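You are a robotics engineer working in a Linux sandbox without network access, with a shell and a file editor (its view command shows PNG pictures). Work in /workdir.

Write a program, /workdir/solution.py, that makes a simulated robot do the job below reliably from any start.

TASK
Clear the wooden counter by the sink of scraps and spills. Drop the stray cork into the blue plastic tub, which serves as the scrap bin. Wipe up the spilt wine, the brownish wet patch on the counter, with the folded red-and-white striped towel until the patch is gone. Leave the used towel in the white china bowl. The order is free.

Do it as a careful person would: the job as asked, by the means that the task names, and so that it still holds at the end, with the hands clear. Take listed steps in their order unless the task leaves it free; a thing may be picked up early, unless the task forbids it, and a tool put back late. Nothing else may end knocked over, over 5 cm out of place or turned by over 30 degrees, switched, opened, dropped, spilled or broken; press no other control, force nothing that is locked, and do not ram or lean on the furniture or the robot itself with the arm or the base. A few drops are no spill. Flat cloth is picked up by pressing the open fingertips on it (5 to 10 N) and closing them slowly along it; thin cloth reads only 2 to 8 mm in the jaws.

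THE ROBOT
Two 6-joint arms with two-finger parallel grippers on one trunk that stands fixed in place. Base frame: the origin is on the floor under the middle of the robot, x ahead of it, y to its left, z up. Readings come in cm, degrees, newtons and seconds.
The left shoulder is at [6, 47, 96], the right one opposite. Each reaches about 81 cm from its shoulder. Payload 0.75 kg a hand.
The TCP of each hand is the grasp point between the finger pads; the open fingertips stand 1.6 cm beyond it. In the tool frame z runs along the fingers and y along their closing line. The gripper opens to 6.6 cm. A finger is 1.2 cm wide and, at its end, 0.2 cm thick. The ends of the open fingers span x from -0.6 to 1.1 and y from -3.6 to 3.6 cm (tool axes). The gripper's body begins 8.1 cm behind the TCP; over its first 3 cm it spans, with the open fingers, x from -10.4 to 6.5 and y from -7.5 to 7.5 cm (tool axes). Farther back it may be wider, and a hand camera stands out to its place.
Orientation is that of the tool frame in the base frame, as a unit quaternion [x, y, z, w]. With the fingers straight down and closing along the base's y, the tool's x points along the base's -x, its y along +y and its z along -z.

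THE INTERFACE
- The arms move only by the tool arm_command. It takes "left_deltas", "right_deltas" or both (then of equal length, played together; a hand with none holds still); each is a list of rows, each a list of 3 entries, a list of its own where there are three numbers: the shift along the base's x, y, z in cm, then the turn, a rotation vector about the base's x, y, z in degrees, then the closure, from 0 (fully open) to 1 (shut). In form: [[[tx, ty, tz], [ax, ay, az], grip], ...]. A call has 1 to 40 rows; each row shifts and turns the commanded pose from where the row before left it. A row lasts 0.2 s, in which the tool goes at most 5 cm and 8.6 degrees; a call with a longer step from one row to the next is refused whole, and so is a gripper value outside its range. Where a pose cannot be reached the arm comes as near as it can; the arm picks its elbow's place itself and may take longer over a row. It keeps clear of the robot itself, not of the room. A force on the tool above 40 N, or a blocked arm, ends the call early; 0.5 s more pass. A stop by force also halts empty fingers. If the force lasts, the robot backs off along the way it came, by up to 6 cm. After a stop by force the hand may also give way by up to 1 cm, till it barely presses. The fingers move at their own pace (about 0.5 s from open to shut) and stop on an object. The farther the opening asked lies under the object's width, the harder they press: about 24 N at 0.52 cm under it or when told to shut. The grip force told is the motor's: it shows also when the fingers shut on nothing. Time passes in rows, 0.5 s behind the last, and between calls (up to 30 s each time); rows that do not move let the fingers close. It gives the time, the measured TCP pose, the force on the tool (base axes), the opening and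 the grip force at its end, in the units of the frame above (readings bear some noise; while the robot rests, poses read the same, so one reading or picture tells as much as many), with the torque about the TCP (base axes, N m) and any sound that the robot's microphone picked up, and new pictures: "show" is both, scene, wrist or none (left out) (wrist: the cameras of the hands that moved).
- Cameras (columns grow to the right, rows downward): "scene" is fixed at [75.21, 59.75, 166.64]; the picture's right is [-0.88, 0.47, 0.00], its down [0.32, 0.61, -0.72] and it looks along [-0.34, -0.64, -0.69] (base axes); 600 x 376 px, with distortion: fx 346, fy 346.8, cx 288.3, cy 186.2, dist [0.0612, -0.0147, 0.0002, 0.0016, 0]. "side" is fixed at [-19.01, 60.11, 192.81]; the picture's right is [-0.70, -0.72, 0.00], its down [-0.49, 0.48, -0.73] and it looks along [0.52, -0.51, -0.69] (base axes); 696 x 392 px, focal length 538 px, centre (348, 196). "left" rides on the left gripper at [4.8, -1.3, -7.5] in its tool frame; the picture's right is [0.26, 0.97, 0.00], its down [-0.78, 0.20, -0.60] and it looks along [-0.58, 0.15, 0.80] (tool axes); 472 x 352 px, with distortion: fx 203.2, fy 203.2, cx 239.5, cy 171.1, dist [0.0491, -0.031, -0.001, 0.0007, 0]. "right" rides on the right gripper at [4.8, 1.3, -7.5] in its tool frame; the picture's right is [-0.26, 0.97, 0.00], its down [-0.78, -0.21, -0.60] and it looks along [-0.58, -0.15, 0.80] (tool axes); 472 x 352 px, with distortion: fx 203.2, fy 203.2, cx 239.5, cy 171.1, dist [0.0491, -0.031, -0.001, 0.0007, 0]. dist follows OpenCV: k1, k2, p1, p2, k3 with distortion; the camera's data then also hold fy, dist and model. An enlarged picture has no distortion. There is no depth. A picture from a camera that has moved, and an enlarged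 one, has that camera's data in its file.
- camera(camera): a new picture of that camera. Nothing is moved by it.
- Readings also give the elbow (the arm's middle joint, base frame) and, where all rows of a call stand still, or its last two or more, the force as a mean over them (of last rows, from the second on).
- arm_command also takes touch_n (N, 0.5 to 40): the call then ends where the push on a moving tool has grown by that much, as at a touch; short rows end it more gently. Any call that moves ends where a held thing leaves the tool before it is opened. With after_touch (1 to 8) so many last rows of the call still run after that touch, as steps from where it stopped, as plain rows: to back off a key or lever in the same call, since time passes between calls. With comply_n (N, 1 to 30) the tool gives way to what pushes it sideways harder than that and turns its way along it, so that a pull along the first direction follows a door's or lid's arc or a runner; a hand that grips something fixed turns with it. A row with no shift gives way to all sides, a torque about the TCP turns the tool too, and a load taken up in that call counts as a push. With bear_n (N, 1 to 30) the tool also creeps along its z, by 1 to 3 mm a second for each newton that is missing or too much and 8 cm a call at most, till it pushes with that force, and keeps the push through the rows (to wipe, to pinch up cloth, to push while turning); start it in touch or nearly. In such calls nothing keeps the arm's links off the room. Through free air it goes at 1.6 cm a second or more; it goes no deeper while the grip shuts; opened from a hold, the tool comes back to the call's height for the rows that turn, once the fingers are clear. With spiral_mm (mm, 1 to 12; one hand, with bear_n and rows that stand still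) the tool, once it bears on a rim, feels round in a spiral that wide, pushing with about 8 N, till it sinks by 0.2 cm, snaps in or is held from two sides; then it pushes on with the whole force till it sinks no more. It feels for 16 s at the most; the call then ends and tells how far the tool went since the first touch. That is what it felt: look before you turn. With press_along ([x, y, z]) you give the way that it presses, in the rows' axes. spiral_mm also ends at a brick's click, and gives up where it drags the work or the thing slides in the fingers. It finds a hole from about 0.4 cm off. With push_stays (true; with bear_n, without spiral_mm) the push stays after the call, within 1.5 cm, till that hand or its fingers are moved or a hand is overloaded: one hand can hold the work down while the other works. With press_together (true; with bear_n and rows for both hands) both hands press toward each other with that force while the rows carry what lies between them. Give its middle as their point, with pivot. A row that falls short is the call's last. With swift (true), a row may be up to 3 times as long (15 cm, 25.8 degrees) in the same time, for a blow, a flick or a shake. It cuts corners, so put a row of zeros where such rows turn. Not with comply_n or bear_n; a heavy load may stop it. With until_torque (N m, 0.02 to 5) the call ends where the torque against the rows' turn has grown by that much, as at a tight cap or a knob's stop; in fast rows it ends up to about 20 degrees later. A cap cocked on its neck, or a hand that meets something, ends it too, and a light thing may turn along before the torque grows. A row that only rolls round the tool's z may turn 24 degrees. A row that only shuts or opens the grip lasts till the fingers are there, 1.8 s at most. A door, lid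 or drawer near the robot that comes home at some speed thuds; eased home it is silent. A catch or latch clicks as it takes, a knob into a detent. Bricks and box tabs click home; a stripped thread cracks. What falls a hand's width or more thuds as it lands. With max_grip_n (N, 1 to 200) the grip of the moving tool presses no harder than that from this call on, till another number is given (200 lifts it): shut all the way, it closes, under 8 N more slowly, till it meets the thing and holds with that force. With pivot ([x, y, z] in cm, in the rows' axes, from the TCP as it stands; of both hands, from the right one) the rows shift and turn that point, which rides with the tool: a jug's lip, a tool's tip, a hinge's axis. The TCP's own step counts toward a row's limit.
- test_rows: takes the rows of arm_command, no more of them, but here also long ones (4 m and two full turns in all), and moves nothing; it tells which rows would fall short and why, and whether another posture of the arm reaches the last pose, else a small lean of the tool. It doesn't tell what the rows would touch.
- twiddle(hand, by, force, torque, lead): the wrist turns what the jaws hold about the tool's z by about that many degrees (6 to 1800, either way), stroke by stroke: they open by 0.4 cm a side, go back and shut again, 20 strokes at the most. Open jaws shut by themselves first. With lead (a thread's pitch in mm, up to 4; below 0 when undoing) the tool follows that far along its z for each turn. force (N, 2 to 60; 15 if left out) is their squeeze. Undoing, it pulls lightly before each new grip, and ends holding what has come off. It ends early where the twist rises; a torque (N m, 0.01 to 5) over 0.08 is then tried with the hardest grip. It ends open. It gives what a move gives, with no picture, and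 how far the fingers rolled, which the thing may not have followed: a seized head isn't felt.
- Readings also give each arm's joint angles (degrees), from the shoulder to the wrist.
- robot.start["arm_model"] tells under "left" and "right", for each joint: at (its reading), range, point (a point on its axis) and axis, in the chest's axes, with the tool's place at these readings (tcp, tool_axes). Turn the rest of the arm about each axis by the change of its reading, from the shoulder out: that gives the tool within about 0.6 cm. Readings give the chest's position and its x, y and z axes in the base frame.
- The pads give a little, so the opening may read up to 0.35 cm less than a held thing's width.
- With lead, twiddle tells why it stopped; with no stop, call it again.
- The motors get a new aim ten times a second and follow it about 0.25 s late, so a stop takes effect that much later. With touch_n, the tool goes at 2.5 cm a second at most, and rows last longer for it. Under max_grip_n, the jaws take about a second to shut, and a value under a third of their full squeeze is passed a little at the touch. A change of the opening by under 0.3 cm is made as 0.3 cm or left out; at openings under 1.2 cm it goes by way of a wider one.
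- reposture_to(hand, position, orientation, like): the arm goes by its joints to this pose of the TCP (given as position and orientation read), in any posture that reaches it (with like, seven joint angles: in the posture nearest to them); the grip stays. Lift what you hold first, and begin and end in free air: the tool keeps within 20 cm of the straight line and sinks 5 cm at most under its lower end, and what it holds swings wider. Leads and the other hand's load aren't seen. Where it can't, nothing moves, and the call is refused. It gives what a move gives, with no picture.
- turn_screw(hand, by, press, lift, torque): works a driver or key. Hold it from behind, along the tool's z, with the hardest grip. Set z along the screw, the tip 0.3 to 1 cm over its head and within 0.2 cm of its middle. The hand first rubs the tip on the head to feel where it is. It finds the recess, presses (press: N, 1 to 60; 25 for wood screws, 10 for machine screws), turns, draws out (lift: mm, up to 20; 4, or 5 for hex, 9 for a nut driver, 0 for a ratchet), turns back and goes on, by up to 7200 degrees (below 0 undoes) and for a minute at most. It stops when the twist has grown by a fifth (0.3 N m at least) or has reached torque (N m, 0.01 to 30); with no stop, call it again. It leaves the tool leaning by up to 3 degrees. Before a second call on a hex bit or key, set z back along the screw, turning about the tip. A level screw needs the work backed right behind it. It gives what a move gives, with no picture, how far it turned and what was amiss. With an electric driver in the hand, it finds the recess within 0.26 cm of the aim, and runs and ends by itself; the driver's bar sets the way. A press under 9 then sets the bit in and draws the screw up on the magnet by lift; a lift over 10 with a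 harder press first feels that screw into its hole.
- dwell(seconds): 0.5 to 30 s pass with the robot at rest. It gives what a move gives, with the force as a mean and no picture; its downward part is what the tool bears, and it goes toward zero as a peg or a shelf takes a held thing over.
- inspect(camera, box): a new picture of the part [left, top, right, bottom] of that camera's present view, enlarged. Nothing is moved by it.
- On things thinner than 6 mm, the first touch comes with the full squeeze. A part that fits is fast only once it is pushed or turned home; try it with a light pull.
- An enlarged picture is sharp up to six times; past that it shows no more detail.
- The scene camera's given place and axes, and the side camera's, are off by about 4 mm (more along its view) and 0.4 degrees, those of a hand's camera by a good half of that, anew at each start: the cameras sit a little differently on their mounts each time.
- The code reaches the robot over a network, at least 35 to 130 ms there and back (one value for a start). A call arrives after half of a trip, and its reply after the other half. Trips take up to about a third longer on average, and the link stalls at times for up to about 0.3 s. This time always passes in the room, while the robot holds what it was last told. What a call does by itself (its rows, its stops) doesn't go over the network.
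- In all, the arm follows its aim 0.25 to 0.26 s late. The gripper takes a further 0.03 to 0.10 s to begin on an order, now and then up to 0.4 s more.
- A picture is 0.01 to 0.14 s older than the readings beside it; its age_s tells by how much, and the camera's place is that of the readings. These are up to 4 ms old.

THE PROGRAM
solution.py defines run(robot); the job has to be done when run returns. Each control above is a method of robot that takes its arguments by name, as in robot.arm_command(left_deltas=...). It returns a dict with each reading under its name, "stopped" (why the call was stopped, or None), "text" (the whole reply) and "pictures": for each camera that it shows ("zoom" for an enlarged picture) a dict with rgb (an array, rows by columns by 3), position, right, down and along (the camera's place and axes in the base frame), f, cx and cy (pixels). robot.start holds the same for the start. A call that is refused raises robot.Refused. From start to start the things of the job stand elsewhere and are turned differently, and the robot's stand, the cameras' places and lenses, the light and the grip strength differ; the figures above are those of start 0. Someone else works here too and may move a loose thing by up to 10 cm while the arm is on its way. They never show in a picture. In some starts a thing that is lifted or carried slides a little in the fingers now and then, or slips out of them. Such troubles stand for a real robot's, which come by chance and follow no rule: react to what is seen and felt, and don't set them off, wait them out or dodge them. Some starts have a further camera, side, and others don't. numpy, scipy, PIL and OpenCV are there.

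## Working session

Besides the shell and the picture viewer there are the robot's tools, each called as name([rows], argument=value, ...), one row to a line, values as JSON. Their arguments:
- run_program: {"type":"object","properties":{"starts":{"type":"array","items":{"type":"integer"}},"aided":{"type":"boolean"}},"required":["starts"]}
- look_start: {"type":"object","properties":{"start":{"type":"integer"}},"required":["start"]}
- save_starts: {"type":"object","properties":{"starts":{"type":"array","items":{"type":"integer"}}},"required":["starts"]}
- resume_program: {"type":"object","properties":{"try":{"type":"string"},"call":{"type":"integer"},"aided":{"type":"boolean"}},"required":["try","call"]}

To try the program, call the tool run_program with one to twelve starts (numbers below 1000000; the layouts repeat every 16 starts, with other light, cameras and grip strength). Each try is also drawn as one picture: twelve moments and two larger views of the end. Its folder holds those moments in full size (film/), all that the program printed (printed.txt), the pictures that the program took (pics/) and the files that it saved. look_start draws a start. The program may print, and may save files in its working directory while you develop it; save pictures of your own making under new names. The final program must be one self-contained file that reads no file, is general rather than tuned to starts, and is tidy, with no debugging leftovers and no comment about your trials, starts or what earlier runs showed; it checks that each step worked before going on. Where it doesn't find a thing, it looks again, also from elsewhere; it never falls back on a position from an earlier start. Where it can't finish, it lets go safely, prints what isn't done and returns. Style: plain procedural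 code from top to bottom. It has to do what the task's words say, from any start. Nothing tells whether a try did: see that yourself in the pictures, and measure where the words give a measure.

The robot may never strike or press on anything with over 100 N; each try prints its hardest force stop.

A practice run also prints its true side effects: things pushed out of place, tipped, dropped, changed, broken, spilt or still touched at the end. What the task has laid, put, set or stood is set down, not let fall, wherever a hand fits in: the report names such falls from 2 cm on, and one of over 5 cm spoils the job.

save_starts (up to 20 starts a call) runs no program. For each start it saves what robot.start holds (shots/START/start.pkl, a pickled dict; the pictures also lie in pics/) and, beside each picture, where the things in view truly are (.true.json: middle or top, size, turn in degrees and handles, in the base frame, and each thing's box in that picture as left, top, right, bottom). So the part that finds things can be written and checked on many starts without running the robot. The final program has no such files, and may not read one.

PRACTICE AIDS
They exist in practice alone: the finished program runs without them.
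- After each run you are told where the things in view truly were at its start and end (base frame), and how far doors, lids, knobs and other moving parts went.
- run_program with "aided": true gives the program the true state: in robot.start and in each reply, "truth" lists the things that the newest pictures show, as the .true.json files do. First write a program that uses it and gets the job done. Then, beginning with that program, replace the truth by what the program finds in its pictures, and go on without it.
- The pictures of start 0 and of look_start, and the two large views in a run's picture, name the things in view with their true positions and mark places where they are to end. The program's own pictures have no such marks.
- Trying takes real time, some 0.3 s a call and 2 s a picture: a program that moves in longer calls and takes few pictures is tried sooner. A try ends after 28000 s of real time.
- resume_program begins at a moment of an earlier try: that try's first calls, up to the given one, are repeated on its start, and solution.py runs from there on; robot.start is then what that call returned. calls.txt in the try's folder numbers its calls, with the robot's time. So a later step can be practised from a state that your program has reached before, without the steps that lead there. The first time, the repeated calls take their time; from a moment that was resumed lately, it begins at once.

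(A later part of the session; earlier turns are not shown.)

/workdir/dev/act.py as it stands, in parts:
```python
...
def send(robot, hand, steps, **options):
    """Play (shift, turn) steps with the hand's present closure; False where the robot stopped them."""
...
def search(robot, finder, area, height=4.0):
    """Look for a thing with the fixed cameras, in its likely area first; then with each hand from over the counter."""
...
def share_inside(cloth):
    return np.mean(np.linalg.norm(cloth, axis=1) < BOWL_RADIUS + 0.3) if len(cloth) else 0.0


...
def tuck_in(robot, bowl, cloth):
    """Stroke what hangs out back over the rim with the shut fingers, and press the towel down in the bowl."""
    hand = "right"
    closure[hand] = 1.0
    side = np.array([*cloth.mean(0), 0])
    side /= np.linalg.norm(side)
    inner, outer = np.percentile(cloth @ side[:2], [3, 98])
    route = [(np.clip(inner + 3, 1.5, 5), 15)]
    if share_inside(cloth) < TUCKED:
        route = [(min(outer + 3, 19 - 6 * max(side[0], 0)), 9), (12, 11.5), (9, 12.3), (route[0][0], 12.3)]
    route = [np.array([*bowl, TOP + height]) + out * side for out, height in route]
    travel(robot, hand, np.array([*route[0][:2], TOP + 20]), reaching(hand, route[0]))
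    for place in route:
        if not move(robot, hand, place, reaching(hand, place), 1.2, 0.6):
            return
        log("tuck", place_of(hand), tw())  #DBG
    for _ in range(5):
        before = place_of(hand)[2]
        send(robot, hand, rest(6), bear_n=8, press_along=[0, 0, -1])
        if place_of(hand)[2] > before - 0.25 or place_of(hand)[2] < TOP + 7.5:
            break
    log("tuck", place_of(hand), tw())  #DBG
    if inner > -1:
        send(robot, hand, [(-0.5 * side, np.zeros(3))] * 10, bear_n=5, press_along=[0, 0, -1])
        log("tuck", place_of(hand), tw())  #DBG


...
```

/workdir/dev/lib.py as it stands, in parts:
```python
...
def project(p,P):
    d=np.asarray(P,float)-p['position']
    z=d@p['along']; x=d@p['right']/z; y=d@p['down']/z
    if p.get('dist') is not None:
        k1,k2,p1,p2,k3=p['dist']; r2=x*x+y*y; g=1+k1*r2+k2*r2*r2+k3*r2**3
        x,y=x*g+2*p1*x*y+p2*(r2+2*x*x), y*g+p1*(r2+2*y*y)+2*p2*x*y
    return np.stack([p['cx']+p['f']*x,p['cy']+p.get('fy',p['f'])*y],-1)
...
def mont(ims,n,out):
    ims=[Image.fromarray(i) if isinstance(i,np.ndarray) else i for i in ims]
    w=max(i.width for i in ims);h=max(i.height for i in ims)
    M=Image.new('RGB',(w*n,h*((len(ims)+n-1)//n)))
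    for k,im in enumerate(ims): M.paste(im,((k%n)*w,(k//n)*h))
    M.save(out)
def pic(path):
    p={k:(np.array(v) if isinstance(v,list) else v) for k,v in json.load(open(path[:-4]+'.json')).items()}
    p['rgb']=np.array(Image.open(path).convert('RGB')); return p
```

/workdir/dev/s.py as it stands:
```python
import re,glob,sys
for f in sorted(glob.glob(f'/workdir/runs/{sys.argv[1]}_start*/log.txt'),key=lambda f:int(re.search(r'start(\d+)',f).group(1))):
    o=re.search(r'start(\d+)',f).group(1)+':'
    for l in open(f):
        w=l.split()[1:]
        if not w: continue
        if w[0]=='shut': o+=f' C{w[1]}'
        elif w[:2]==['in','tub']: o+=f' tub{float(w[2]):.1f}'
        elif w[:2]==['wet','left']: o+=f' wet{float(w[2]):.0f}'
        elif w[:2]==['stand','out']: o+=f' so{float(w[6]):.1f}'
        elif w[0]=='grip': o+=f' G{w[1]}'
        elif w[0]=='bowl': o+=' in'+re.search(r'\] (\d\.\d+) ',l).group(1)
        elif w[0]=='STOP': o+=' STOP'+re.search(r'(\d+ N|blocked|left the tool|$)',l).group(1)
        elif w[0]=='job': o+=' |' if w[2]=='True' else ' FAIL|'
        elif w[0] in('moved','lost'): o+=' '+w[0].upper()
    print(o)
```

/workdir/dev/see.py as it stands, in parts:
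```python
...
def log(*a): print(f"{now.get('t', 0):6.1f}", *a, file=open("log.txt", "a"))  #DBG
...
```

```bash
cd /workdir && python3 dev/s.py 029; cat runs/029_*/printed.txt; cat dev/t8.py; python3 dev/t8.py 029; cut -c1-200 runs/029_start10/log.txt | grep -v -E ' (drag|touch|cork) '
```

```text
10: C2.38 tub8.1 | wet0 | in0.0 so8.8 so0.5 G1.77 in0.89 in1.0 |
2000: C2.25 tub8.1 | wet0 | in0.05 so6.3 so0.0 G1.7 in0.99 in1.0 |
2001: C2.0 tub6.8 | wet0 | in0.0 so5.7 so0.1 G1.75 in0.72 in1.0 |
2002: C2.38 tub8.0 | wet0 | in0.0 so7.6 so0.9 so0.1 G1.69 in1.0 in1.0 |
2003: C2.44 tub7.7 | wet0 | in0.0 so6.7 so0.4 G1.72 in1.0 in1.0 |
2004: C2.31 tub8.7 | wet0 | in0.0 so7.8 so0.6 so0.2 G1.76 in0.84 in1.0 |
2005: C2.24 tub6.3 | wet0 | in0.0 so8.1 so1.7 so0.4 G1.68 in1.0 in1.0 |
2006: C0.0 C2.31 tub8.4 | wet0 | in0.0 so5.6 so0.4 G1.72 in1.0 in1.0 |
2007: C2.29 tub8.3 | wet0 | in0.0 so5.1 so0.4 G1.75 in1.0 in1.0 |
2008: C2.32 tub7.5 | wet0 | in0.0 so6.7 so0.2 G1.73 in0.98 in0.94 |
2009: C2.35 tub6.7 | wet0 | in0.0 so8.0 so0.3 G1.73 in0.91 in1.0 |
2010: C2.34 tub9.2 | wet0 | in0.0 so6.2 so-0.2 G2.13 in0.82 in1.0 |
import re,glob,numpy as np,sys,json
sys.path.insert(0,'/workdir/dev')
from lib import pic,mont
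from PIL import Image,ImageDraw
exec(open('/workdir/dev/see.py').read())
def log(*a): pass
ims=[]
for d in sorted(glob.glob(f'/workdir/runs/{sys.argv[1]}_start*')):
    z=sorted(glob.glob(d+'/pics/*_zoom.png')); p0=pic(d+'/pics/000_scene.png')
    Z=[pic(f) for f in z]; Z=[p for p in Z if np.linalg.norm(p['position']-p0['position'])<1]
    P=find_patch(Z[1],SINK_SIDE)
    if P is None: print(d,'no patch'); continue
    c=P['cells'].mean(0); area=around(c,10)
    ok=[p for p in Z[2:] if (top_view(p,TOP,area,1)[0]>0).mean()>0.97]
    last=ok[-1]
    o=[]
    for p in (Z[1],last):
        w,xy=wetness(p,around(c,14)); m=np.linalg.norm(xy-c,axis=-1)<3.5
        o.append(w[m].mean())
        r,g,b,_=top_view(p,TOP,around(c,14),0.2)
        ims.append(Image.fromarray(np.clip(np.dstack([r,g,b])*1.4,0,255).astype(np.uint8)[::-1,::-1]))
        if p is last: ims.append(Image.fromarray(np.clip(128+w/P['level']*250,0,255).astype(np.uint8)[::-1,::-1]).convert('RGB'))
    print(d.split('start')[1],round(o[0],2),round(o[1],3),end=' | ')
mont(ims,9,'/workdir/dev/m1.png')
10 0.43 0.024 | 2000 0.39 0.009 | 2001 0.39 0.027 | 2002 0.38 0.03 | 2003 0.34 0.029 | 2004 0.39 0.01 | 2005 0.3 0.021 | 2006 0.47 0.022 | 2007 0.36 0.004 | 2008 0.38 0.025 | 2009 0.39 0.025 | 2010 0.38 -0.006 |   11.7 aim [56.2 23.5] [ 55.1  23.8 105.7]
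  13.7 aim [55.9 23.4] [ 56.3  23.4 100.9]
  15.5 aim [55.8 23.5] [55.9 23.4 96.6]
  24.9 shut 2.38 [55.8 23.5 92.1]
  31.0 tub [66.6  8.6 90. ] [68.   7.3 90.2] [ 56.5  15.  103.9] 2.36
  35.6 release [ 67.3   7.9 102. ] 2.34
  39.5 in tub 8.118418906437512
  45.6 job bin_cork True
  45.6 towel (array([38.7, -5.6]), 262) []
 100.5 wet left 0.0
 100.5 job wipe_patch True
 105.0 bowl [ 38.2 -32.5] [ 40.8 -34.2] 0.0 [] []
 107.5 towel (array([43.1, -4.5]), 262) []
 110.7 edge 360 -0.053 29.6 0.93
 110.7 stand out 4.376903784902371 53.6 20.849998474121094 44.81559494861814 8.784403525502952 []
 131.0 stand out 4.376903784902371 45.27641 20.849998474121094 44.81559494861814 0.4608142005517806 []
 151.3 felt 92.98404218720623 29.39874393900488
 163.9 grip 1.77 [28.8 -5.7 92.9] []
 182.4 release [ 35.4 -36.2 104.6] 1.67 []
 192.9 bowl [ 38.2 -32.5] [ 40.2 -34. ] 0.89 [] []
 196.3 tuck [ 35.2 -29.6 104.7] []
 203.4 tuck [ 35.1 -29.8  97.3] []
 205.9 tuck [ 38.3 -33.   95.7] []
 216.0 bowl [ 41.  -34.8] [ 43.2 -36.5] 1.0 [] []
 218.7 job stow_towel True
```

View /workdir/runs/029_start10/film.png

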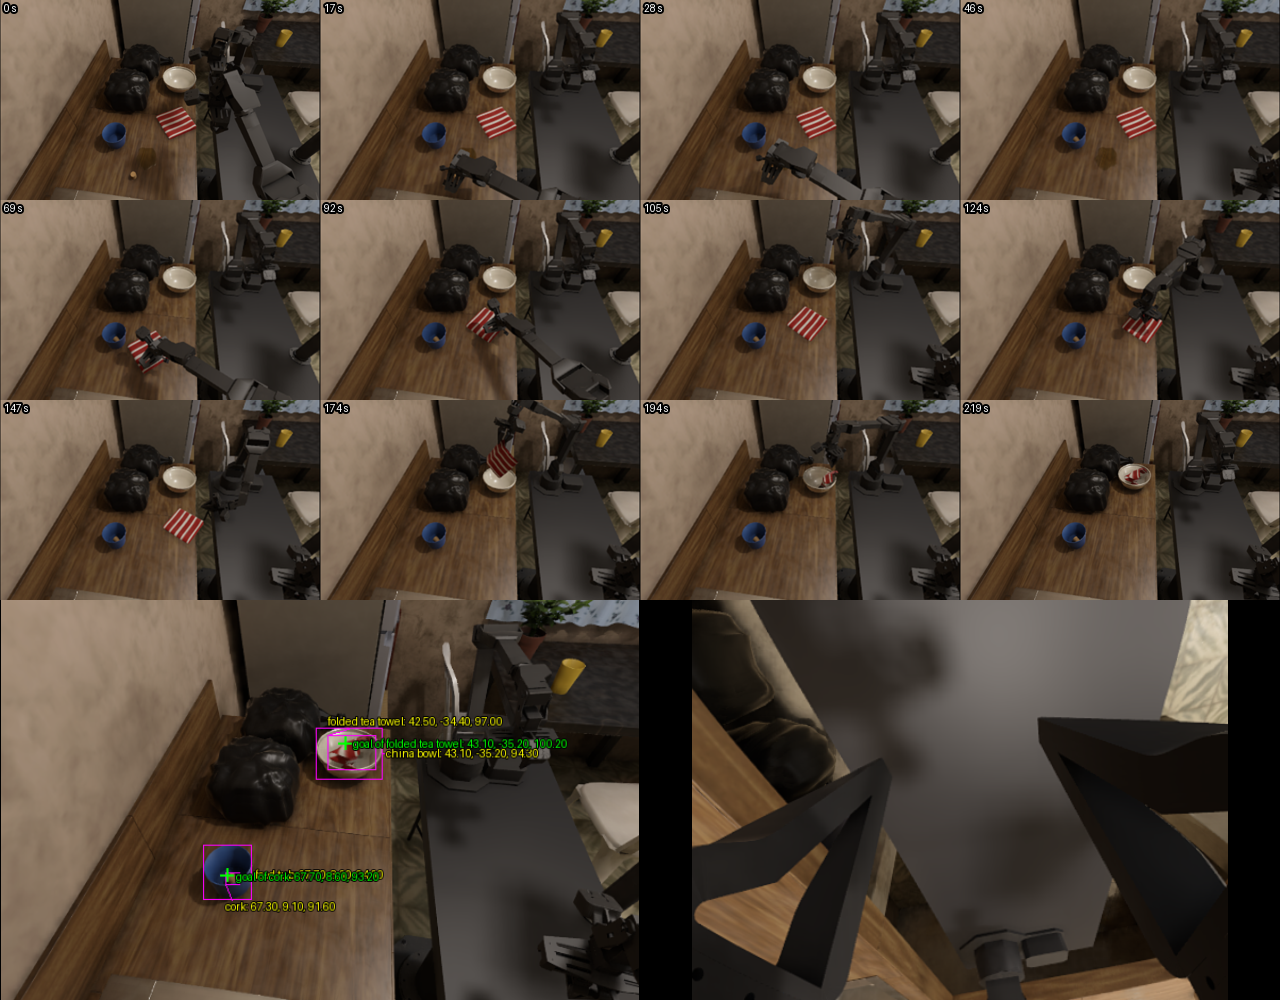

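```bash
cd /workdir && for s in 2001 2004 2005 2008 2010; do echo == $s; grep -E ' (tuck|bowl|release) ' runs/029_start$s/log.txt | cut -c1-120 | tail -n +3; done
```

```text
== 2001
 216.8 release [ 35.8 -32.4 103.7] 1.61 []
 226.9 bowl [ 40.2 -29. ] [ 41.5 -29.8] 0.72 [] []
 231.4 tuck [ 25.2 -23.8  99.5] []
 233.5 tuck [ 29.  -25.1 101.5] []
 235.3 tuck [ 31.8 -26.1 102.3] []
 237.2 tuck [ 35.5 -27.3 102.3] []
 242.5 tuck [ 35.9 -27.2  96.8] []
 245.1 tuck [ 39.9 -28.8  94.1] []
 255.8 bowl [ 40.2 -29. ] [ 39.8 -29.5] 1.0 [] []
== 2004
 208.7 release [ 36.4 -36.9 104.6] 1.63 []
 219.8 bowl [ 40.  -36.2] [ 42. -35.] 0.84 [] []
 223.6 tuck [ 37.7 -35.5 104.6] []
 232.7 tuck [ 37.5 -35.6  98.6] []
 235.3 tuck [ 41.9 -36.9  97. ] []
 245.9 bowl [ 43.  -34.5] [ 43.8 -34.8] 1.0 [] []
== 2005
 249.2 release [ 32.9 -37.1 103.7] 1.65 []
 259.9 bowl [ 39.2 -36. ] [ 37.8 -35.2] 1.0 [] []
 263.8 tuck [ 37.9 -36.  104.9] []
 272.9 tuck [ 37.7 -36.1  97.6] []
 283.1 bowl [ 39.2 -36. ] [ 38.  -34.8] 1.0 [] []
== 2008
 218.2 release [ 33.3 -37.2 104.6] 1.61 []
 229.8 bowl [ 39.2 -35. ] [ 38.  -35.8] 0.98 [] []
 234.3 tuck [ 37.2 -35.4 104.6] []
 243.5 tuck [ 36.9 -35.4  96. ] []
 246.1 tuck [ 41.4 -34.5  94.6] []
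 257.5 bowl [ 39.2 -35. ] [ 39.  -34.8] 0.94 [] []
== 2010
 191.1 release [ 35.7 -36.2 104.6] 1.7 []
 201.7 bowl [ 39.  -33.5] [ 42.2 -35. ] 0.82 [] []
 205.4 tuck [ 36.9 -32.4 104.7] []
 214.5 tuck [ 37.1 -32.2  97.8] []
 217.1 tuck [ 40.9 -34.6  95.2] []
 227.8 bowl [ 39.  -33.5] [ 40.8 -34.2] 1.0 [] []
```

View /workdir/dev/m1.png

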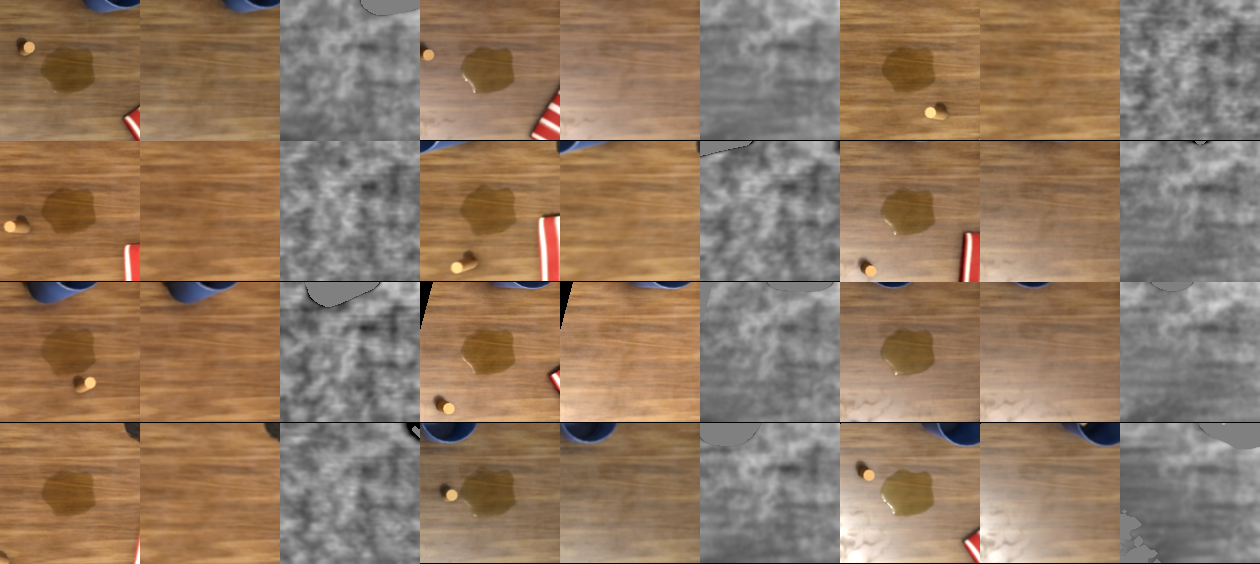

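```bash
cd /workdir && python3 - <<'E'
s=open('dev/act.py').read()
s=s.replace("    if inner > -1:\n        send(robot, hand, [(-0.5 * side, np.zeros(3))] * 10,","    if inner > -1 and share_inside(cloth) < 0.6:\n        send(robot, hand, [(-0.5 * side, np.zeros(3))] * 8,")
open('dev/act.py','w').write(s)
E
grep -n "inner > -1" -A2 dev/act.py; cat dev/see.py dev/act.py > solution.py; cut -c1-150 runs/029_start2006/log.txt | head -30
```

```text
518:    if inner > -1 and share_inside(cloth) < 0.6:
519-        send(robot, hand, [(-0.5 * side, np.zeros(3))] * 8, bear_n=5, press_along=[0, 0, -1])
520-        log("tuck", place_of(hand), tw())  #DBG
   6.5 cork [(0.53, [40.6, 24.2]), (0.1, [64.8, 1.7]), (0.09, [45.0, -16.0])]
  11.8 cork [(0.45, [40.8, 24.4]), (0.15, [31.3, 34.3]), (0.15, [35.4, 30.1])]
  11.8 aim [40.8 24.4] [ 40.7  24.2 105.7]
  14.0 cork [(0.4, [40.9, 24.5]), (0.04, [44.8, 27.9]), (0.03, [45.7, 21.2])]
  14.0 aim [40.9 24.5] [ 40.6  24.3 100.9]
  16.1 cork [(0.44, [44.7, 24.2]), (0.09, [40.0, 28.4]), (0.07, [43.6, 20.5])]
  16.1 aim [44.7 24.2] [40.9 24.6 96.5]
  20.1 touch left [45.  24.  92.8] [1.5, -0.9, 7.2]
  22.0 touch left [45.  23.9 92. ] [1.4, -1.9, 6.9]
  23.8 touch left [45.1 23.9 91.8] [-5.9, 2.6, 3.5]
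  25.7 touch left [45.1 23.9 91.8] [-2.1, 0.1, 6.7]
  28.1 shut 0.0 [45.1 24.  91.7]
  37.6 cork [(0.43, [50.5, 23.6]), (0.1, [64.8, 1.6]), (0.1, [45.0, -16.0])]
  44.5 cork [(0.51, [50.7, 23.8]), (0.15, [53.8, 28.4]), (0.11, [40.9, 29.9])]
  44.5 aim [50.7 23.8] [ 50.6  23.6 105.8]
  46.7 cork [(0.55, [50.9, 23.9]), (0.04, [53.2, 19.1]), (0.04, [47.6, 28.2])]
  46.7 aim [50.9 23.9] [ 50.8  23.8 100.6]
  49.0 cork [(0.45, [51.0, 23.9]), (0.07, [53.1, 19.9]), (0.07, [54.7, 25.9])]
  49.0 aim [51.  23.9] [50.9 23.8 96.6]
  52.8 touch left [51.1 23.8 92.7] [-1.6, -0.4, 5.2]
  54.7 touch left [51.1 23.8 91.8] [2.3, -1.9, 10.5]
  56.5 touch left [51.1 23.8 91.8] [1.0, -1.0, 11.3]
  59.3 shut 2.31 [51.1 24.  91.6]
  66.2 tub [68.7 12.  90. ] [69.3 12.3 89.4] [ 58.4  17.7 103.8] 2.31
  70.8 release [ 68.5  12.7 100.8] 2.31
  75.9 in tub 8.367272089763654
  82.4 job bin_cork True
  82.4 towel (array([44.2, -7.2]), 264) []
  91.1 touch right [43.9 -7.6 93.7] [14.1, 14.7, 3.6]
  92.9 touch right [44.  -7.5 93.7] [7.4, 7.7, 11.0]
```

run_program(starts=[2011,2012,2013,2014,2015,2016,2017,2018,2019,2020,2021,2022])

```text
start 2011: the program ran to its end; ended at 267 s after 186 calls; force stops 0; side effects: none; picture: runs/030_start2011/film.png
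truly, at the start (base frame, cm): cork middle [33.7, 8.9, 91.3], turned 117.0 degrees; food tub middle [66.3, 19.9, 94.0], turned 5.0 degrees; folded tea towel middle [39.5, -10.6, 90.8], turned 139.0 degrees; china bowl middle [40.0, -36.9, 94.3], turned -90.0 degrees
truly, at the end (base frame, cm): cork middle [68.3, 18.5, 91.6], turned -44.0 degrees; food tub middle [66.3, 19.9, 94.0], turned 5.0 degrees; folded tea towel middle [38.1, -35.7, 96.0], turned 171.0 degrees; china bowl middle [40.0, -36.9, 94.3], turned -90.0 degrees
truly, parts that move: cold tap turns from 0 (shut) to 90 (open) degrees: 0 at the start, 0 to 0 on the way, 0 at the end

start 2012: the program ran to its end; ended at 245 s after 179 calls; force stops 0; side effects: none; picture: runs/030_start2012/film.png
truly, at the start (base frame, cm): cork middle [51.5, 33.9, 91.3], turned -67.0 degrees; food tub middle [73.7, 26.1, 94.0], turned -166.0 degrees; folded tea towel middle [43.4, 2.2, 90.8], turned -69.0 degrees; china bowl middle [41.6, -25.0, 94.3], turned -90.0 degrees; bagged parcel middle [63.0, -38.3, 98.0], turned -90.0 degrees
truly, at the end (base frame, cm): cork middle [72.6, 25.7, 91.6], turned -114.0 degrees; food tub middle [73.7, 26.1, 94.0], turned -166.0 degrees; folded tea towel middle [42.4, -26.1, 97.2], turned -130.0 degrees; china bowl middle [41.6, -25.0, 94.3], turned -90.0 degrees
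truly, parts that move: cold tap turns from 0 (shut) to 90 (open) degrees: 0 at the start, 0 to 0 on the way, 0 at the end

start 2013: the program ran to its end; ended at 244 s after 176 calls; force stops 0; side effects: none; picture: runs/030_start2013/film.png
truly, at the start (base frame, cm): cork middle [41.2, 20.6, 91.3], turned -79.0 degrees; food tub middle [73.6, 20.1, 94.0], turned 112.0 degrees; folded tea towel middle [43.1, 0.7, 90.8], turned -89.0 degrees; china bowl middle [40.0, -28.1, 94.3], turned -90.0 degrees; bagged parcel middle [61.4, -41.4, 98.0], turned -90.0 degrees
truly, at the end (base frame, cm): cork middle [72.3, 20.1, 91.6], turned -121.0 degrees; food tub middle [73.6, 20.1, 94.0], turned 112.0 degrees; folded tea towel middle [38.6, -29.1, 96.2], turned 19.0 degrees; china bowl middle [40.0, -28.1, 94.3], turned -91.0 degrees
truly, parts that move: cold tap turns from 0 (shut) to 90 (open) degrees: 0 at the start, 0 to 0 on the way, 0 at the end

start 2014: the program ran to its end; ended at 259 s after 180 calls; force stops 0; side effects: none; picture: runs/030_start2014/film.png
truly, at the start (base frame, cm): cork middle [44.7, 14.8, 91.3], turned -129.0 degrees; food tub middle [68.8, 15.7, 94.0], turned -22.0 degrees; folded tea towel middle [39.4, -14.9, 90.8], turned -91.0 degrees; china bowl middle [40.0, -36.1, 94.3], turned -90.0 degrees
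truly, at the end (base frame, cm): cork middle [70.1, 16.1, 91.7], turned -107.0 degrees; food tub middle [68.8, 15.7, 94.0], turned -22.0 degrees; folded tea towel middle [39.7, -35.3, 95.5], turned -56.0 degrees; china bowl middle [40.0, -36.1, 94.3], turned -90.0 degrees
truly, parts that move: cold tap turns from 0 (shut) to 90 (open) degrees: 0 at the start, 0 to 0 on the way, 0 at the end

start 2015: the program ran to its end; ended at 214 s after 157 calls; force stops 0; side effects: none; picture: runs/030_start2015/film.png
truly, at the start (base frame, cm): cork middle [36.5, 26.7, 91.3], turned 4.0 degrees; food tub middle [71.6, 21.7, 94.0], turned 95.0 degrees; folded tea towel middle [38.2, -2.5, 90.8], turned 130.0 degrees; china bowl middle [42.9, -30.0, 94.3], turned -90.0 degrees; bagged parcel middle [64.3, -43.3, 98.0], turned -90.0 degrees
truly, at the end (base frame, cm): cork middle [71.9, 20.4, 91.7], turned 16.0 degrees; food tub middle [71.6, 21.7, 94.0], turned 95.0 degrees; folded tea towel middle [41.9, -30.0, 95.4], turned 163.0 degrees; china bowl middle [42.8, -30.1, 94.3], turned -87.0 degrees
truly, parts that move: cold tap turns from 0 (shut) to 90 (open) degrees: 0 at the start, 0 to 0 on the way, 0 at the end

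start 2016: the program ran to its end; ended at 224 s after 163 calls; force stops 0; side effects: none; picture: runs/030_start2016/film.png
truly, at the start (base frame, cm): cork middle [55.1, 32.9, 91.3], turned -58.0 degrees; food tub middle [74.5, 21.7, 94.0], turned -111.0 degrees; folded tea towel middle [40.7, 1.2, 90.8], turned -33.0 degrees; china bowl middle [43.7, -25.0, 94.3], turned -90.0 degrees; bagged parcel middle [65.1, -38.3, 98.0], turned -90.0 degrees
truly, at the end (base frame, cm): cork middle [73.3, 21.9, 91.6], turned -120.0 degrees; food tub middle [74.5, 21.7, 94.0], turned -112.0 degrees; folded tea towel middle [41.9, -25.2, 98.0], turned 165.0 degrees; china bowl middle [44.0, -24.7, 94.3], turned -84.0 degrees
truly, parts that move: cold tap turns from 0 (shut) to 90 (open) degrees: 0 at the start, 0 to 0 on the way, 0 at the end

start 2017: the program ran to its end; ended at 245 s after 181 calls; force stops 0; side effects: none; picture: runs/030_start2017/film.png
truly, at the start (base frame, cm): cork middle [43.0, 13.6, 91.3], turned 167.0 degrees; food tub middle [73.5, 24.6, 94.0], turned 67.0 degrees; folded tea towel middle [38.6, -4.9, 90.8], turned -36.0 degrees; china bowl middle [40.0, -28.4, 94.3], turned -90.0 degrees
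truly, at the end (base frame, cm): cork middle [72.0, 25.5, 91.6], turned -109.0 degrees; food tub middle [73.5, 24.6, 94.0], turned 67.0 degrees; folded tea towel middle [44.3, -28.6, 95.6], turned -168.0 degrees; china bowl middle [40.3, -28.2, 94.3], turned -85.0 degrees
truly, parts that move: cold tap turns from 0 (shut) to 90 (open) degrees: 0 at the start, 0 to 0 on the way, 0 at the end

start 2018: the program ran to its end; ended at 233 s after 163 calls; force stops 0; side effects: none; picture: runs/030_start2018/film.png
truly, at the start (base frame, cm): cork middle [48.6, 29.1, 91.3], turned 110.0 degrees; food tub middle [74.4, 20.4, 94.0], turned 1.0 degrees; folded tea towel middle [37.1, 0.9, 90.8], turned -90.0 degrees; china bowl middle [42.5, -25.0, 94.3], turned -90.0 degrees; bagged parcel middle [63.9, -38.3, 98.0], turned -90.0 degrees
truly, at the end (base frame, cm): cork middle [72.9, 20.3, 91.6], turned 63.0 degrees; food tub middle [74.4, 20.4, 94.0], turned 1.0 degrees; folded tea towel middle [41.5, -25.8, 95.7], turned 16.0 degrees; china bowl middle [42.5, -25.0, 94.3], turned -90.0 degrees
truly, parts that move: cold tap turns from 0 (shut) to 90 (open) degrees: 0 at the start, 0 to 0 on the way, 0 at the end

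start 2019: the program ran to its end; ended at 271 s after 187 calls; force stops 0; side effects: none; picture: runs/030_start2019/film.png
truly, at the start (base frame, cm): cork middle [41.6, 13.6, 91.3], turned -131.0 degrees; food tub middle [69.5, 15.7, 94.0], turned -16.0 degrees; folded tea towel middle [43.1, -8.5, 90.8], turned 93.0 degrees; china bowl middle [40.0, -36.8, 94.3], turned -90.0 degrees
truly, at the end (base frame, cm): cork middle [68.3, 16.3, 91.6], turned -116.0 degrees; food tub middle [69.5, 15.7, 94.0], turned -16.0 degrees; folded tea towel middle [38.0, -37.2, 95.7], turned 114.0 degrees; china bowl middle [39.9, -36.8, 94.3], turned -91.0 degrees
truly, parts that move: cold tap turns from 0 (shut) to 90 (open) degrees: 0 at the start, 0 to 0 on the way, 0 at the end

start 2020: the program ran to its end; ended at 223 s after 159 calls; force stops 0; side effects: none; picture: runs/030_start2020/film.png
truly, at the start (base frame, cm): cork middle [40.5, 18.3, 91.3], turned 179.0 degrees; food tub middle [70.6, 11.2, 94.0], turned 149.0 degrees; folded tea towel middle [39.3, -7.7, 90.8], turned -95.0 degrees; china bowl middle [41.2, -35.0, 94.3], turned -90.0 degrees
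truly, at the end (base frame, cm): cork middle [69.2, 11.2, 91.6], turned -114.0 degrees; food tub middle [70.5, 11.2, 94.0], turned 150.0 degrees; folded tea towel middle [40.7, -34.5, 96.1], turned -89.0 degrees; china bowl middle [41.2, -35.0, 94.3], turned -90.0 degrees
truly, parts that move: cold tap turns from 0 (shut) to 90 (open) degrees: 0 at the start, 0 to 0 on the way, 0 at the end

start 2021: the program ran to its end; ended at 258 s after 191 calls; force stops 0; side effects: none; picture: runs/030_start2021/film.png
truly, at the start (base frame, cm): cork middle [44.7, 7.8, 91.3], turned 88.0 degrees; food tub middle [65.7, 14.1, 94.0], turned 107.0 degrees; folded tea towel middle [42.3, -14.1, 90.8], turned 89.0 degrees; china bowl middle [40.0, -37.0, 94.3], turned -90.0 degrees
truly, at the end (base frame, cm): cork middle [67.8, 12.7, 91.7], turned 108.0 degrees; food tub middle [65.7, 14.1, 94.0], turned 107.0 degrees; folded tea towel middle [39.1, -37.7, 97.5], turned 79.0 degrees; china bowl middle [40.1, -37.3, 94.3], turned -86.0 degrees
truly, parts that move: cold tap turns from 0 (shut) to 90 (open) degrees: 0 at the start, 0 to 0 on the way, 0 at the end

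start 2022: the program ran to its end; ended at 246 s after 178 calls; force stops 0; side effects: white bowl was pushed out of place; picture: runs/030_start2022/film.png
truly, at the start (base frame, cm): cork middle [41.0, 24.3, 91.3], turned -104.0 degrees; food tub middle [68.9, 12.3, 94.0], turned -137.0 degrees; folded tea towel middle [44.5, -7.2, 90.8], turned 123.0 degrees; china bowl middle [42.0, -30.0, 94.3], turned -90.0 degrees
truly, at the end (base frame, cm): cork middle [67.1, 12.6, 91.6], turned -124.0 degrees; food tub middle [68.9, 12.3, 94.0], turned -137.0 degrees; folded tea towel middle [38.9, -28.4, 95.1], turned -163.0 degrees; china bowl middle [40.3, -28.5, 94.3], turned -129.0 degrees
truly, parts that move: cold tap turns from 0 (shut) to 90 (open) degrees: 0 at the start, 0 to 0 on the way, 0 at the end
```

```bash
cd /workdir && python3 dev/s.py 030; cat runs/030_*/printed.txt; for s in 2022 2016 2017 2021; do echo == $s; grep -E ' (tuck|bowl|release|stand|felt|grip) ' runs/030_start$s/log.txt | cut -c1-120 | tail -n +2; done; ls runs/030_start2022/pics | tail -24; tail -32 runs/030_start2022/calls.txt
```

```text
2011: C2.4 tub6.6 | wet0 | in0.0 so5.5 so0.7 so0.3 G1.8 in0.99 in1.0 |
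2012: C2.32 tub7.8 | wet0 | in0.01 so7.1 so0.0 G1.84 in1.0 in1.0 |
2013: C2.34 tub7.4 | wet0 | in0.01 so8.0 so1.1 so0.6 G1.76 in0.99 in1.0 |
2014: C2.16 tub5.3 | wet0 | in0.0 so6.7 so0.2 G1.69 in1.0 in1.0 |
2015: C2.29 tub5.3 | wet0 | in0.0 so5.1 so0.4 G1.86 in1.0 in1.0 |
2016: C2.4 tub8.7 | wet0 | in0.02 so9.0 so0.4 G1.72 in1.0 in1.0 |
2017: C2.37 tub8.7 | wet0 | in0.0 so5.7 so-0.0 G1.73 in1.0 in0.95 |
2018: C2.32 tub7.2 | wet0 | in0.01 so7.0 so0.3 G1.72 in1.0 in1.0 |
2019: C2.38 tub8.0 | wet0 | in0.0 so7.0 so0.7 so0.3 G1.73 in1.0 in1.0 |
2020: C2.24 tub8.5 | wet0 | in0.0 so8.7 so0.6 G1.69 in1.0 in1.0 |
2021: C2.16 tub6.0 | wet0 | in0.0 so8.4 so1.4 so0.1 G1.63 in0.7 in1.0 |
2022: C2.38 tub8.4 | wet0 | in0.0 so7.9 so0.2 G1.85 in1.0 in1.0 |
== 2022
 130.0 bowl [ 41.  -28.8] [ 41.2 -28.5] 0.0 [] []
 135.9 stand out 3.651912136943036 51.65 19.80000114440918 43.769089194386304 7.880912331492603 []
 156.9 stand out 3.651912136943036 43.940235 19.80000114440918 43.769089194386304 0.1711459435531495 []
 179.3 felt 91.18319122144271 29.103599297237373
 190.9 grip 1.85 [28.5 -6.2 90.9] []
 210.2 release [ 36.  -31.1 102.9] 1.66 []
 220.0 bowl [ 39.2 -25. ] [ 39.2 -27. ] 1.0 [] []
 224.4 tuck [ 37.9 -24.7 104.7] []
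 233.3 tuck [ 37.7 -25.   96.9] []
 243.4 bowl [ 39.2 -25. ] [ 39.2 -27. ] 1.0 [] []
== 2016
 106.4 bowl [ 42.2 -25. ] [ 43.5 -25. ] 0.02 [] []
 112.2 stand out 4.888842423956294 51.65 19.200000762939453 42.634158972222906 9.015842553656 []
 135.3 stand out 4.888842423956294 43.058197 19.200000762939453 42.634158972222906 0.42403804926146904 []
 157.2 felt 91.57429231968413 29.589267081590314
 168.9 grip 1.72 [29.  -7.6 91.4] []
 187.4 release [ 38.6 -28.  103.7] 1.67 []
 198.4 bowl [ 42.2 -25. ] [ 43.5 -24.8] 1.0 [] []
 202.6 tuck [ 38.7 -24.2 104.7] []
 211.4 tuck [ 38.5 -24.4  96.3] []
 220.9 bowl [ 42.2 -25. ] [ 43.5 -24.5] 1.0 [] []
== 2017
 130.4 bowl [ 39.8 -28. ] [ 40.2 -30. ] 0.0 [] []
 136.2 stand out 1.34084941570568 51.2 20.700000762939453 45.47715121753407 5.722849545405381 []
 155.5 stand out 1.34084941570568 45.43235 20.700000762939453 45.47715121753407 -0.0448010588426655 []
 177.6 felt 92.58436002957689 29.88527658010094
 190.0 grip 1.73 [29.3 -4.9 92.4] []
 209.1 release [ 35.6 -32.3 104.6] 1.61 []
 220.2 bowl [ 39.8 -28. ] [ 40.2 -29.8] 1.0 [] []
 223.7 tuck [ 37.1 -29.2 104.6] []
 232.6 tuck [ 37.  -29.2  98.3] []
 242.5 bowl [ 39.8 -28. ] [ 40.8 -30. ] 0.95 [] []
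== 2021
 118.3 bowl [ 38.5 -37. ] [ 38.  -35.8] 0.0 [] []
 124.3 stand out 4.347362289403712 50.9 18.900001525878906 42.47663897707578 8.423362548803127 []
 147.1 stand out 4.347362289403712 43.887115 18.900001525878906 42.47663897707578 1.4104765014398453 []
 164.7 stand out 4.347362289403712 42.57423 18.900001525878906 42.47663897707578 0.09759121701601714 []
 188.4 felt 90.96615736843474 30.819253859742837
 200.1 grip 1.63 [30.2 -1.5 90.5] []
 218.4 release [ 32.9 -37.6 104.6] 1.62 []
 228.5 bowl [ 38.5 -37. ] [ 38. -36.] 0.7 [] []
 233.1 tuck [ 28.4 -48.1  99.5] []
 235.2 tuck [ 30.4 -45.8 101.5] []
 237.0 tuck [ 32.5 -43.8 102.3] []
 239.1 tuck [ 35.8 -39.8 102.2] []
 246.3 tuck [ 36.2 -39.5  98.6] []
 255.5 bowl [ 38.5 -37. ] [ 37.8 -36. ] 1.0 [] []
150_right.json
150_right.png
153_right.json
153_right.png
159_right.json
159_right.png
163_zoom.json
163_zoom.png
167_zoom.json
167_zoom.png
178_zoom.json
178_zoom.png
182_zoom.json
182_zoom.png
187_right.json
187_right.png
201_zoom.json
201_zoom.png
205_right.json
205_right.png
208_zoom.json
208_zoom.png
209_zoom.json
209_zoom.png
147 208.0 s arm_command
148 209.0 s arm_command
149 210.2 s arm_command
150 210.3 s inspect
151 211.7 s arm_command
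152 213.5 s arm_command
153 215.7 s arm_command
154 215.8 s inspect
155 216.8 s arm_command
156 217.8 s arm_command
157 220.0 s arm_command
158 220.1 s camera
159 221.4 s arm_command
160 222.6 s arm_command
161 223.6 s arm_command
162 224.4 s arm_command
163 226.2 s arm_command
164 227.9 s arm_command
165 229.8 s arm_command
166 231.6 s arm_command
167 233.3 s arm_command
168 234.9 s arm_command
169 236.3 s arm_command
170 238.7 s arm_command
171 238.8 s inspect
172 240.2 s arm_command
173 241.2 s arm_command
174 243.4 s arm_command
175 243.5 s camera
176 245.7 s arm_command
177 245.8 s inspect
178 245.9 s inspect
```

View /workdir/runs/030_start2022/film.png

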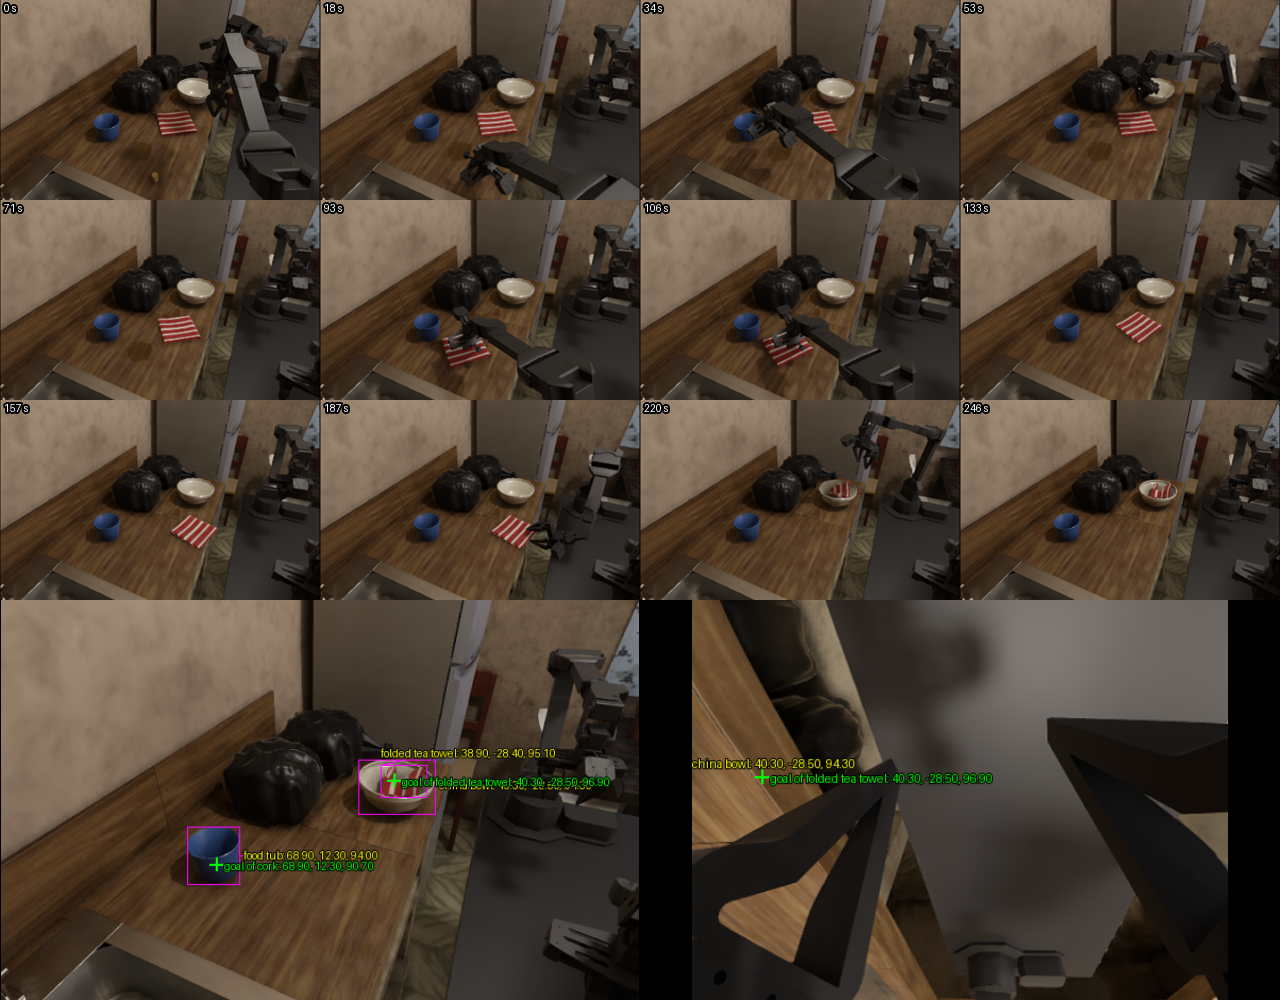

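```bash
cd /workdir && cat dev/lib.py | head -30; python3 - <<'E'
import sys,glob
sys.path.insert(0,'dev')
from lib import mont
from PIL import Image
d='runs/030_start2022/pics/'
ims=[Image.open(d+n+'.png').convert('RGB') for n in ('159_right','163_zoom','167_zoom','178_zoom','182_zoom','187_right','201_zoom','205_right')]
ims=[i.resize((400,int(400*i.height/i.width))) for i in ims]
mont(ims,4,'dev/m1.png')
E
sed -n 132,150p runs/030_start2022/calls.txt; ls runs/030_start2022
```

```text
import pickle,json,numpy as np,cv2
from PIL import Image,ImageDraw
def load(i): return pickle.load(open(f'/workdir/shots/{i}/start.pkl','rb'))
def truth(i): return {t['name']:t for t in json.load(open(f'/workdir/shots/{i}/pics/000_scene.true.json'))['things']}
def project(p,P):
    d=np.asarray(P,float)-p['position']
    z=d@p['along']; x=d@p['right']/z; y=d@p['down']/z
    if p.get('dist') is not None:
        k1,k2,p1,p2,k3=p['dist']; r2=x*x+y*y; g=1+k1*r2+k2*r2*r2+k3*r2**3
        x,y=x*g+2*p1*x*y+p2*(r2+2*x*x), y*g+p1*(r2+2*y*y)+2*p2*x*y
    return np.stack([p['cx']+p['f']*x,p['cy']+p.get('fy',p['f'])*y],-1)
def top(p,z=90,x0=20,x1=95,y0=-60,y1=50,res=0.25):
    xs=np.arange(x1,x0,-res); ys=np.arange(y1,y0,-res)
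    X,Y=np.meshgrid(xs,ys,indexing='ij')
    uv=project(p,np.stack([X,Y,np.full_like(X,z)],-1)).astype(np.float32)
    return cv2.remap(p['rgb'],uv[...,0]-0.5,uv[...,1]-0.5,cv2.INTER_CUBIC)
def mont(ims,n,out):
    ims=[Image.fromarray(i) if isinstance(i,np.ndarray) else i for i in ims]
    w=max(i.width for i in ims);h=max(i.height for i in ims)
    M=Image.new('RGB',(w*n,h*((len(ims)+n-1)//n)))
    for k,im in enumerate(ims): M.paste(im,((k%n)*w,(k//n)*h))
    M.save(out)
def pic(path):
    p={k:(np.array(v) if isinstance(v,list) else v) for k,v in json.load(open(path[:-4]+'.json')).items()}
    p['rgb']=np.array(Image.open(path).convert('RGB')); return p
132 190.9 s arm_command
133 190.9 s camera
134 192.6 s arm_command
135 194.6 s arm_command
136 196.6 s arm_command
137 196.6 s inspect
138 198.5 s arm_command
139 199.9 s arm_command
140 200.0 s inspect
141 200.8 s arm_command
142 202.4 s arm_command
143 203.6 s arm_command
144 204.8 s arm_command
145 205.8 s arm_command
146 207.0 s arm_command
147 208.0 s arm_command
148 209.0 s arm_command
149 210.2 s arm_command
150 210.3 s inspect
calls.txt
film
film.png
log.txt
pics
printed.txt
solution.py
```

View /workdir/dev/m1.png

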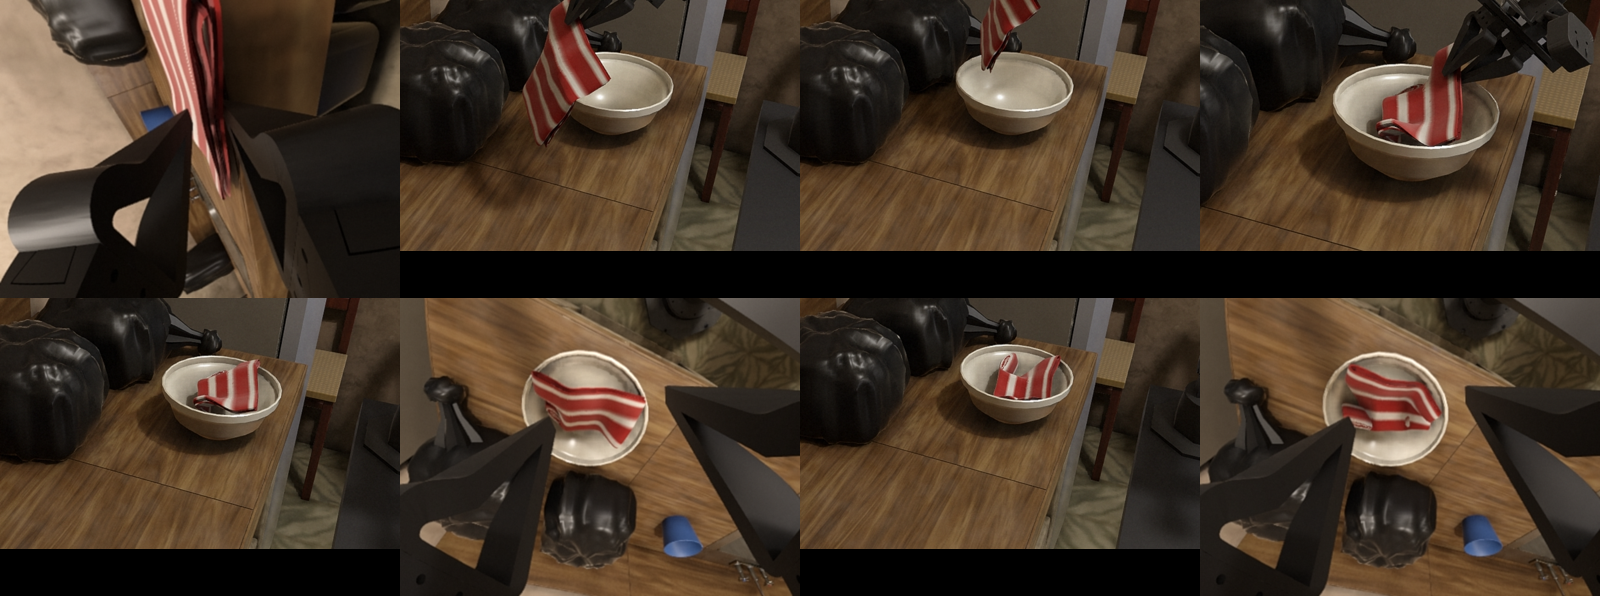

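```bash
cd /workdir && python3 - <<'E'
import re,glob,numpy as np
rows=[]
for f in sorted(glob.glob('runs/02[0-4]_start*/log.txt')):
    L=open(f).read().splitlines()
    so=[l for l in L if ' stand out ' in l]; b=[l for l in L if ' bowl ' in l and '[([' in l]
    felt=[l for l in L if ' felt ' in l]; rel=[l for l in L if ' release ' in l]
    if not so or len(b)<2 or not felt: continue
    try:
        depth=float(so[-1].split()[5])
        def tr(l):
            m=re.findall(r'\(\[([^\]]*)\], (-?[\d.]+)',l); return [(np.array(eval(a)),float(y)) for a,y in m]
        b0,b1,b2=tr(b[0])[-1],tr(b[1]),tr(b[-1])
        sh=re.search(r'\] (\d\.\d+) ',b[1]).group(1)
        rows.append((depth,f.split('/')[1],round(b1[-1][1]-b0[1]),round(float(np.linalg.norm(b1[-1][0]-b0[0])),1),round(b2[-1][1]-b0[1]),sh,b1[0][0][2],b2[0][0][2],round(float(felt[-1].split()[2]),1)))
    except Exception as e: print(f,e)
for r in sorted(rows): print(round(r[0],1),*r[1:])
E
for f in runs/029_*/log.txt runs/030_*/log.txt; do echo -n "$(echo $f | sed 's/.*start//;s/\/.*//'):$(grep 'stand out' $f | tail -1 | awk '{printf "%.1f",$6}') "; done
```

```text
17.1 024_start40 0 0.0 0 1.0 95.5 95.6 92.3
17.4 023_start40 0 0.0 0 0.97 96.3 96.6 92.3
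17.5 024_start35 0 0.0 -3 1.0 97.0 96.6 91.8
17.7 023_start51 0 0.0 1 1.0 95.8 95.7 91.8
17.7 024_start2 -1 0.1 -2 1.0 96.5 96.4 91.6
17.9 023_start35 1 0.0 -8 1.0 96.5 95.3 91.8
18.1 023_start62 -1 0.0 -2 0.96 97.0 95.8 92.2
18.3 023_start56 0 0.0 5 1.0 96.5 96.9 92.3
20.4 023_start32 0 0.0 1 0.85 98.1 96.0 91.6
20.8 024_start16 0 0.0 0 0.96 95.4 96.0 91.6
20.9 024_start1003 0 0.0 0 0.99 97.1 97.6 91.4
21.1 024_start22 0 0.0 0 1.0 98.1 94.9 91.2
21.2 023_start38 1 0.1 1 0.94 95.5 95.8 91.2
21.3 023_start54 0 0.0 2 1.0 95.6 95.3 91.2
21.4 023_start33 0 0.0 1 1.0 96.8 95.9 92.6
21.4 023_start47 0 0.0 3 1.0 96.1 95.2 91.8
21.4 023_start49 0 0.0 6 1.0 96.9 95.7 92.6
21.5 024_start32 0 0.0 0 1.0 96.4 96.3 91.6
22.0 024_start42 -4 0.3 -4 0.87 95.6 96.0 93.1
10:20.8 2000:21.2 2001:20.0 2002:21.3 2003:20.4 2004:16.8 2005:18.3 2006:21.5 2007:18.9 2008:17.7 2009:16.8 2010:21.8 2011:21.6 2012:21.4 2013:21.6 2014:21.0 2015:21.9 2016:19.2 2017:20.7 2018:21.6 2019:19.2 2020:16.8 2021:18.9 2022:19.8 
```

```bash
cd /workdir && cat > dev/t9.py <<'E'
import sys,glob,re,numpy as np
sys.path.insert(0,'/workdir/dev')
from lib import pic,mont,project
from PIL import Image,ImageDraw
ims=[]
for run in sys.argv[1:]:
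  for d in sorted(glob.glob(f'/workdir/runs/{run}_start*'),key=lambda f:int(re.search(r'start(\d+)',f).group(1))):
    Z=[pic(f) for f in sorted(glob.glob(d+'/pics/*_zoom.png'))[-5:]]
    b=[l for l in open(d+'/log.txt') if ' bowl ' in l][-1]
    c=np.array(re.search(r'\[([^\]]*)\]',b).group(1).split(),float)
    best=None
    for p in Z[-4:]:
        uv=project(p,[[c[0]+a,c[1]+e,z] for a in(-10,10) for e in (-10,10) for z in (90,104)])
        if np.ptp(uv,axis=0).max()>(0 if best is None else best[0]): best=(np.ptp(uv,axis=0).max(),p,uv)
    s,p,uv=best; m=(uv.min(0)+uv.max(0))/2
    im=Image.fromarray(p['rgb']).crop([int(v) for v in(*(m-s/2),*(m+s/2))]).resize((200,200),Image.LANCZOS)
    ImageDraw.Draw(im).text((2,2),d.split('start')[1],fill='yellow'); ims.append(im)
mont(ims,8 if len(ims)>12 else 6,'/workdir/dev/m1.png')
E
python3 dev/t9.py 029 030
```

```text
(no output)
```

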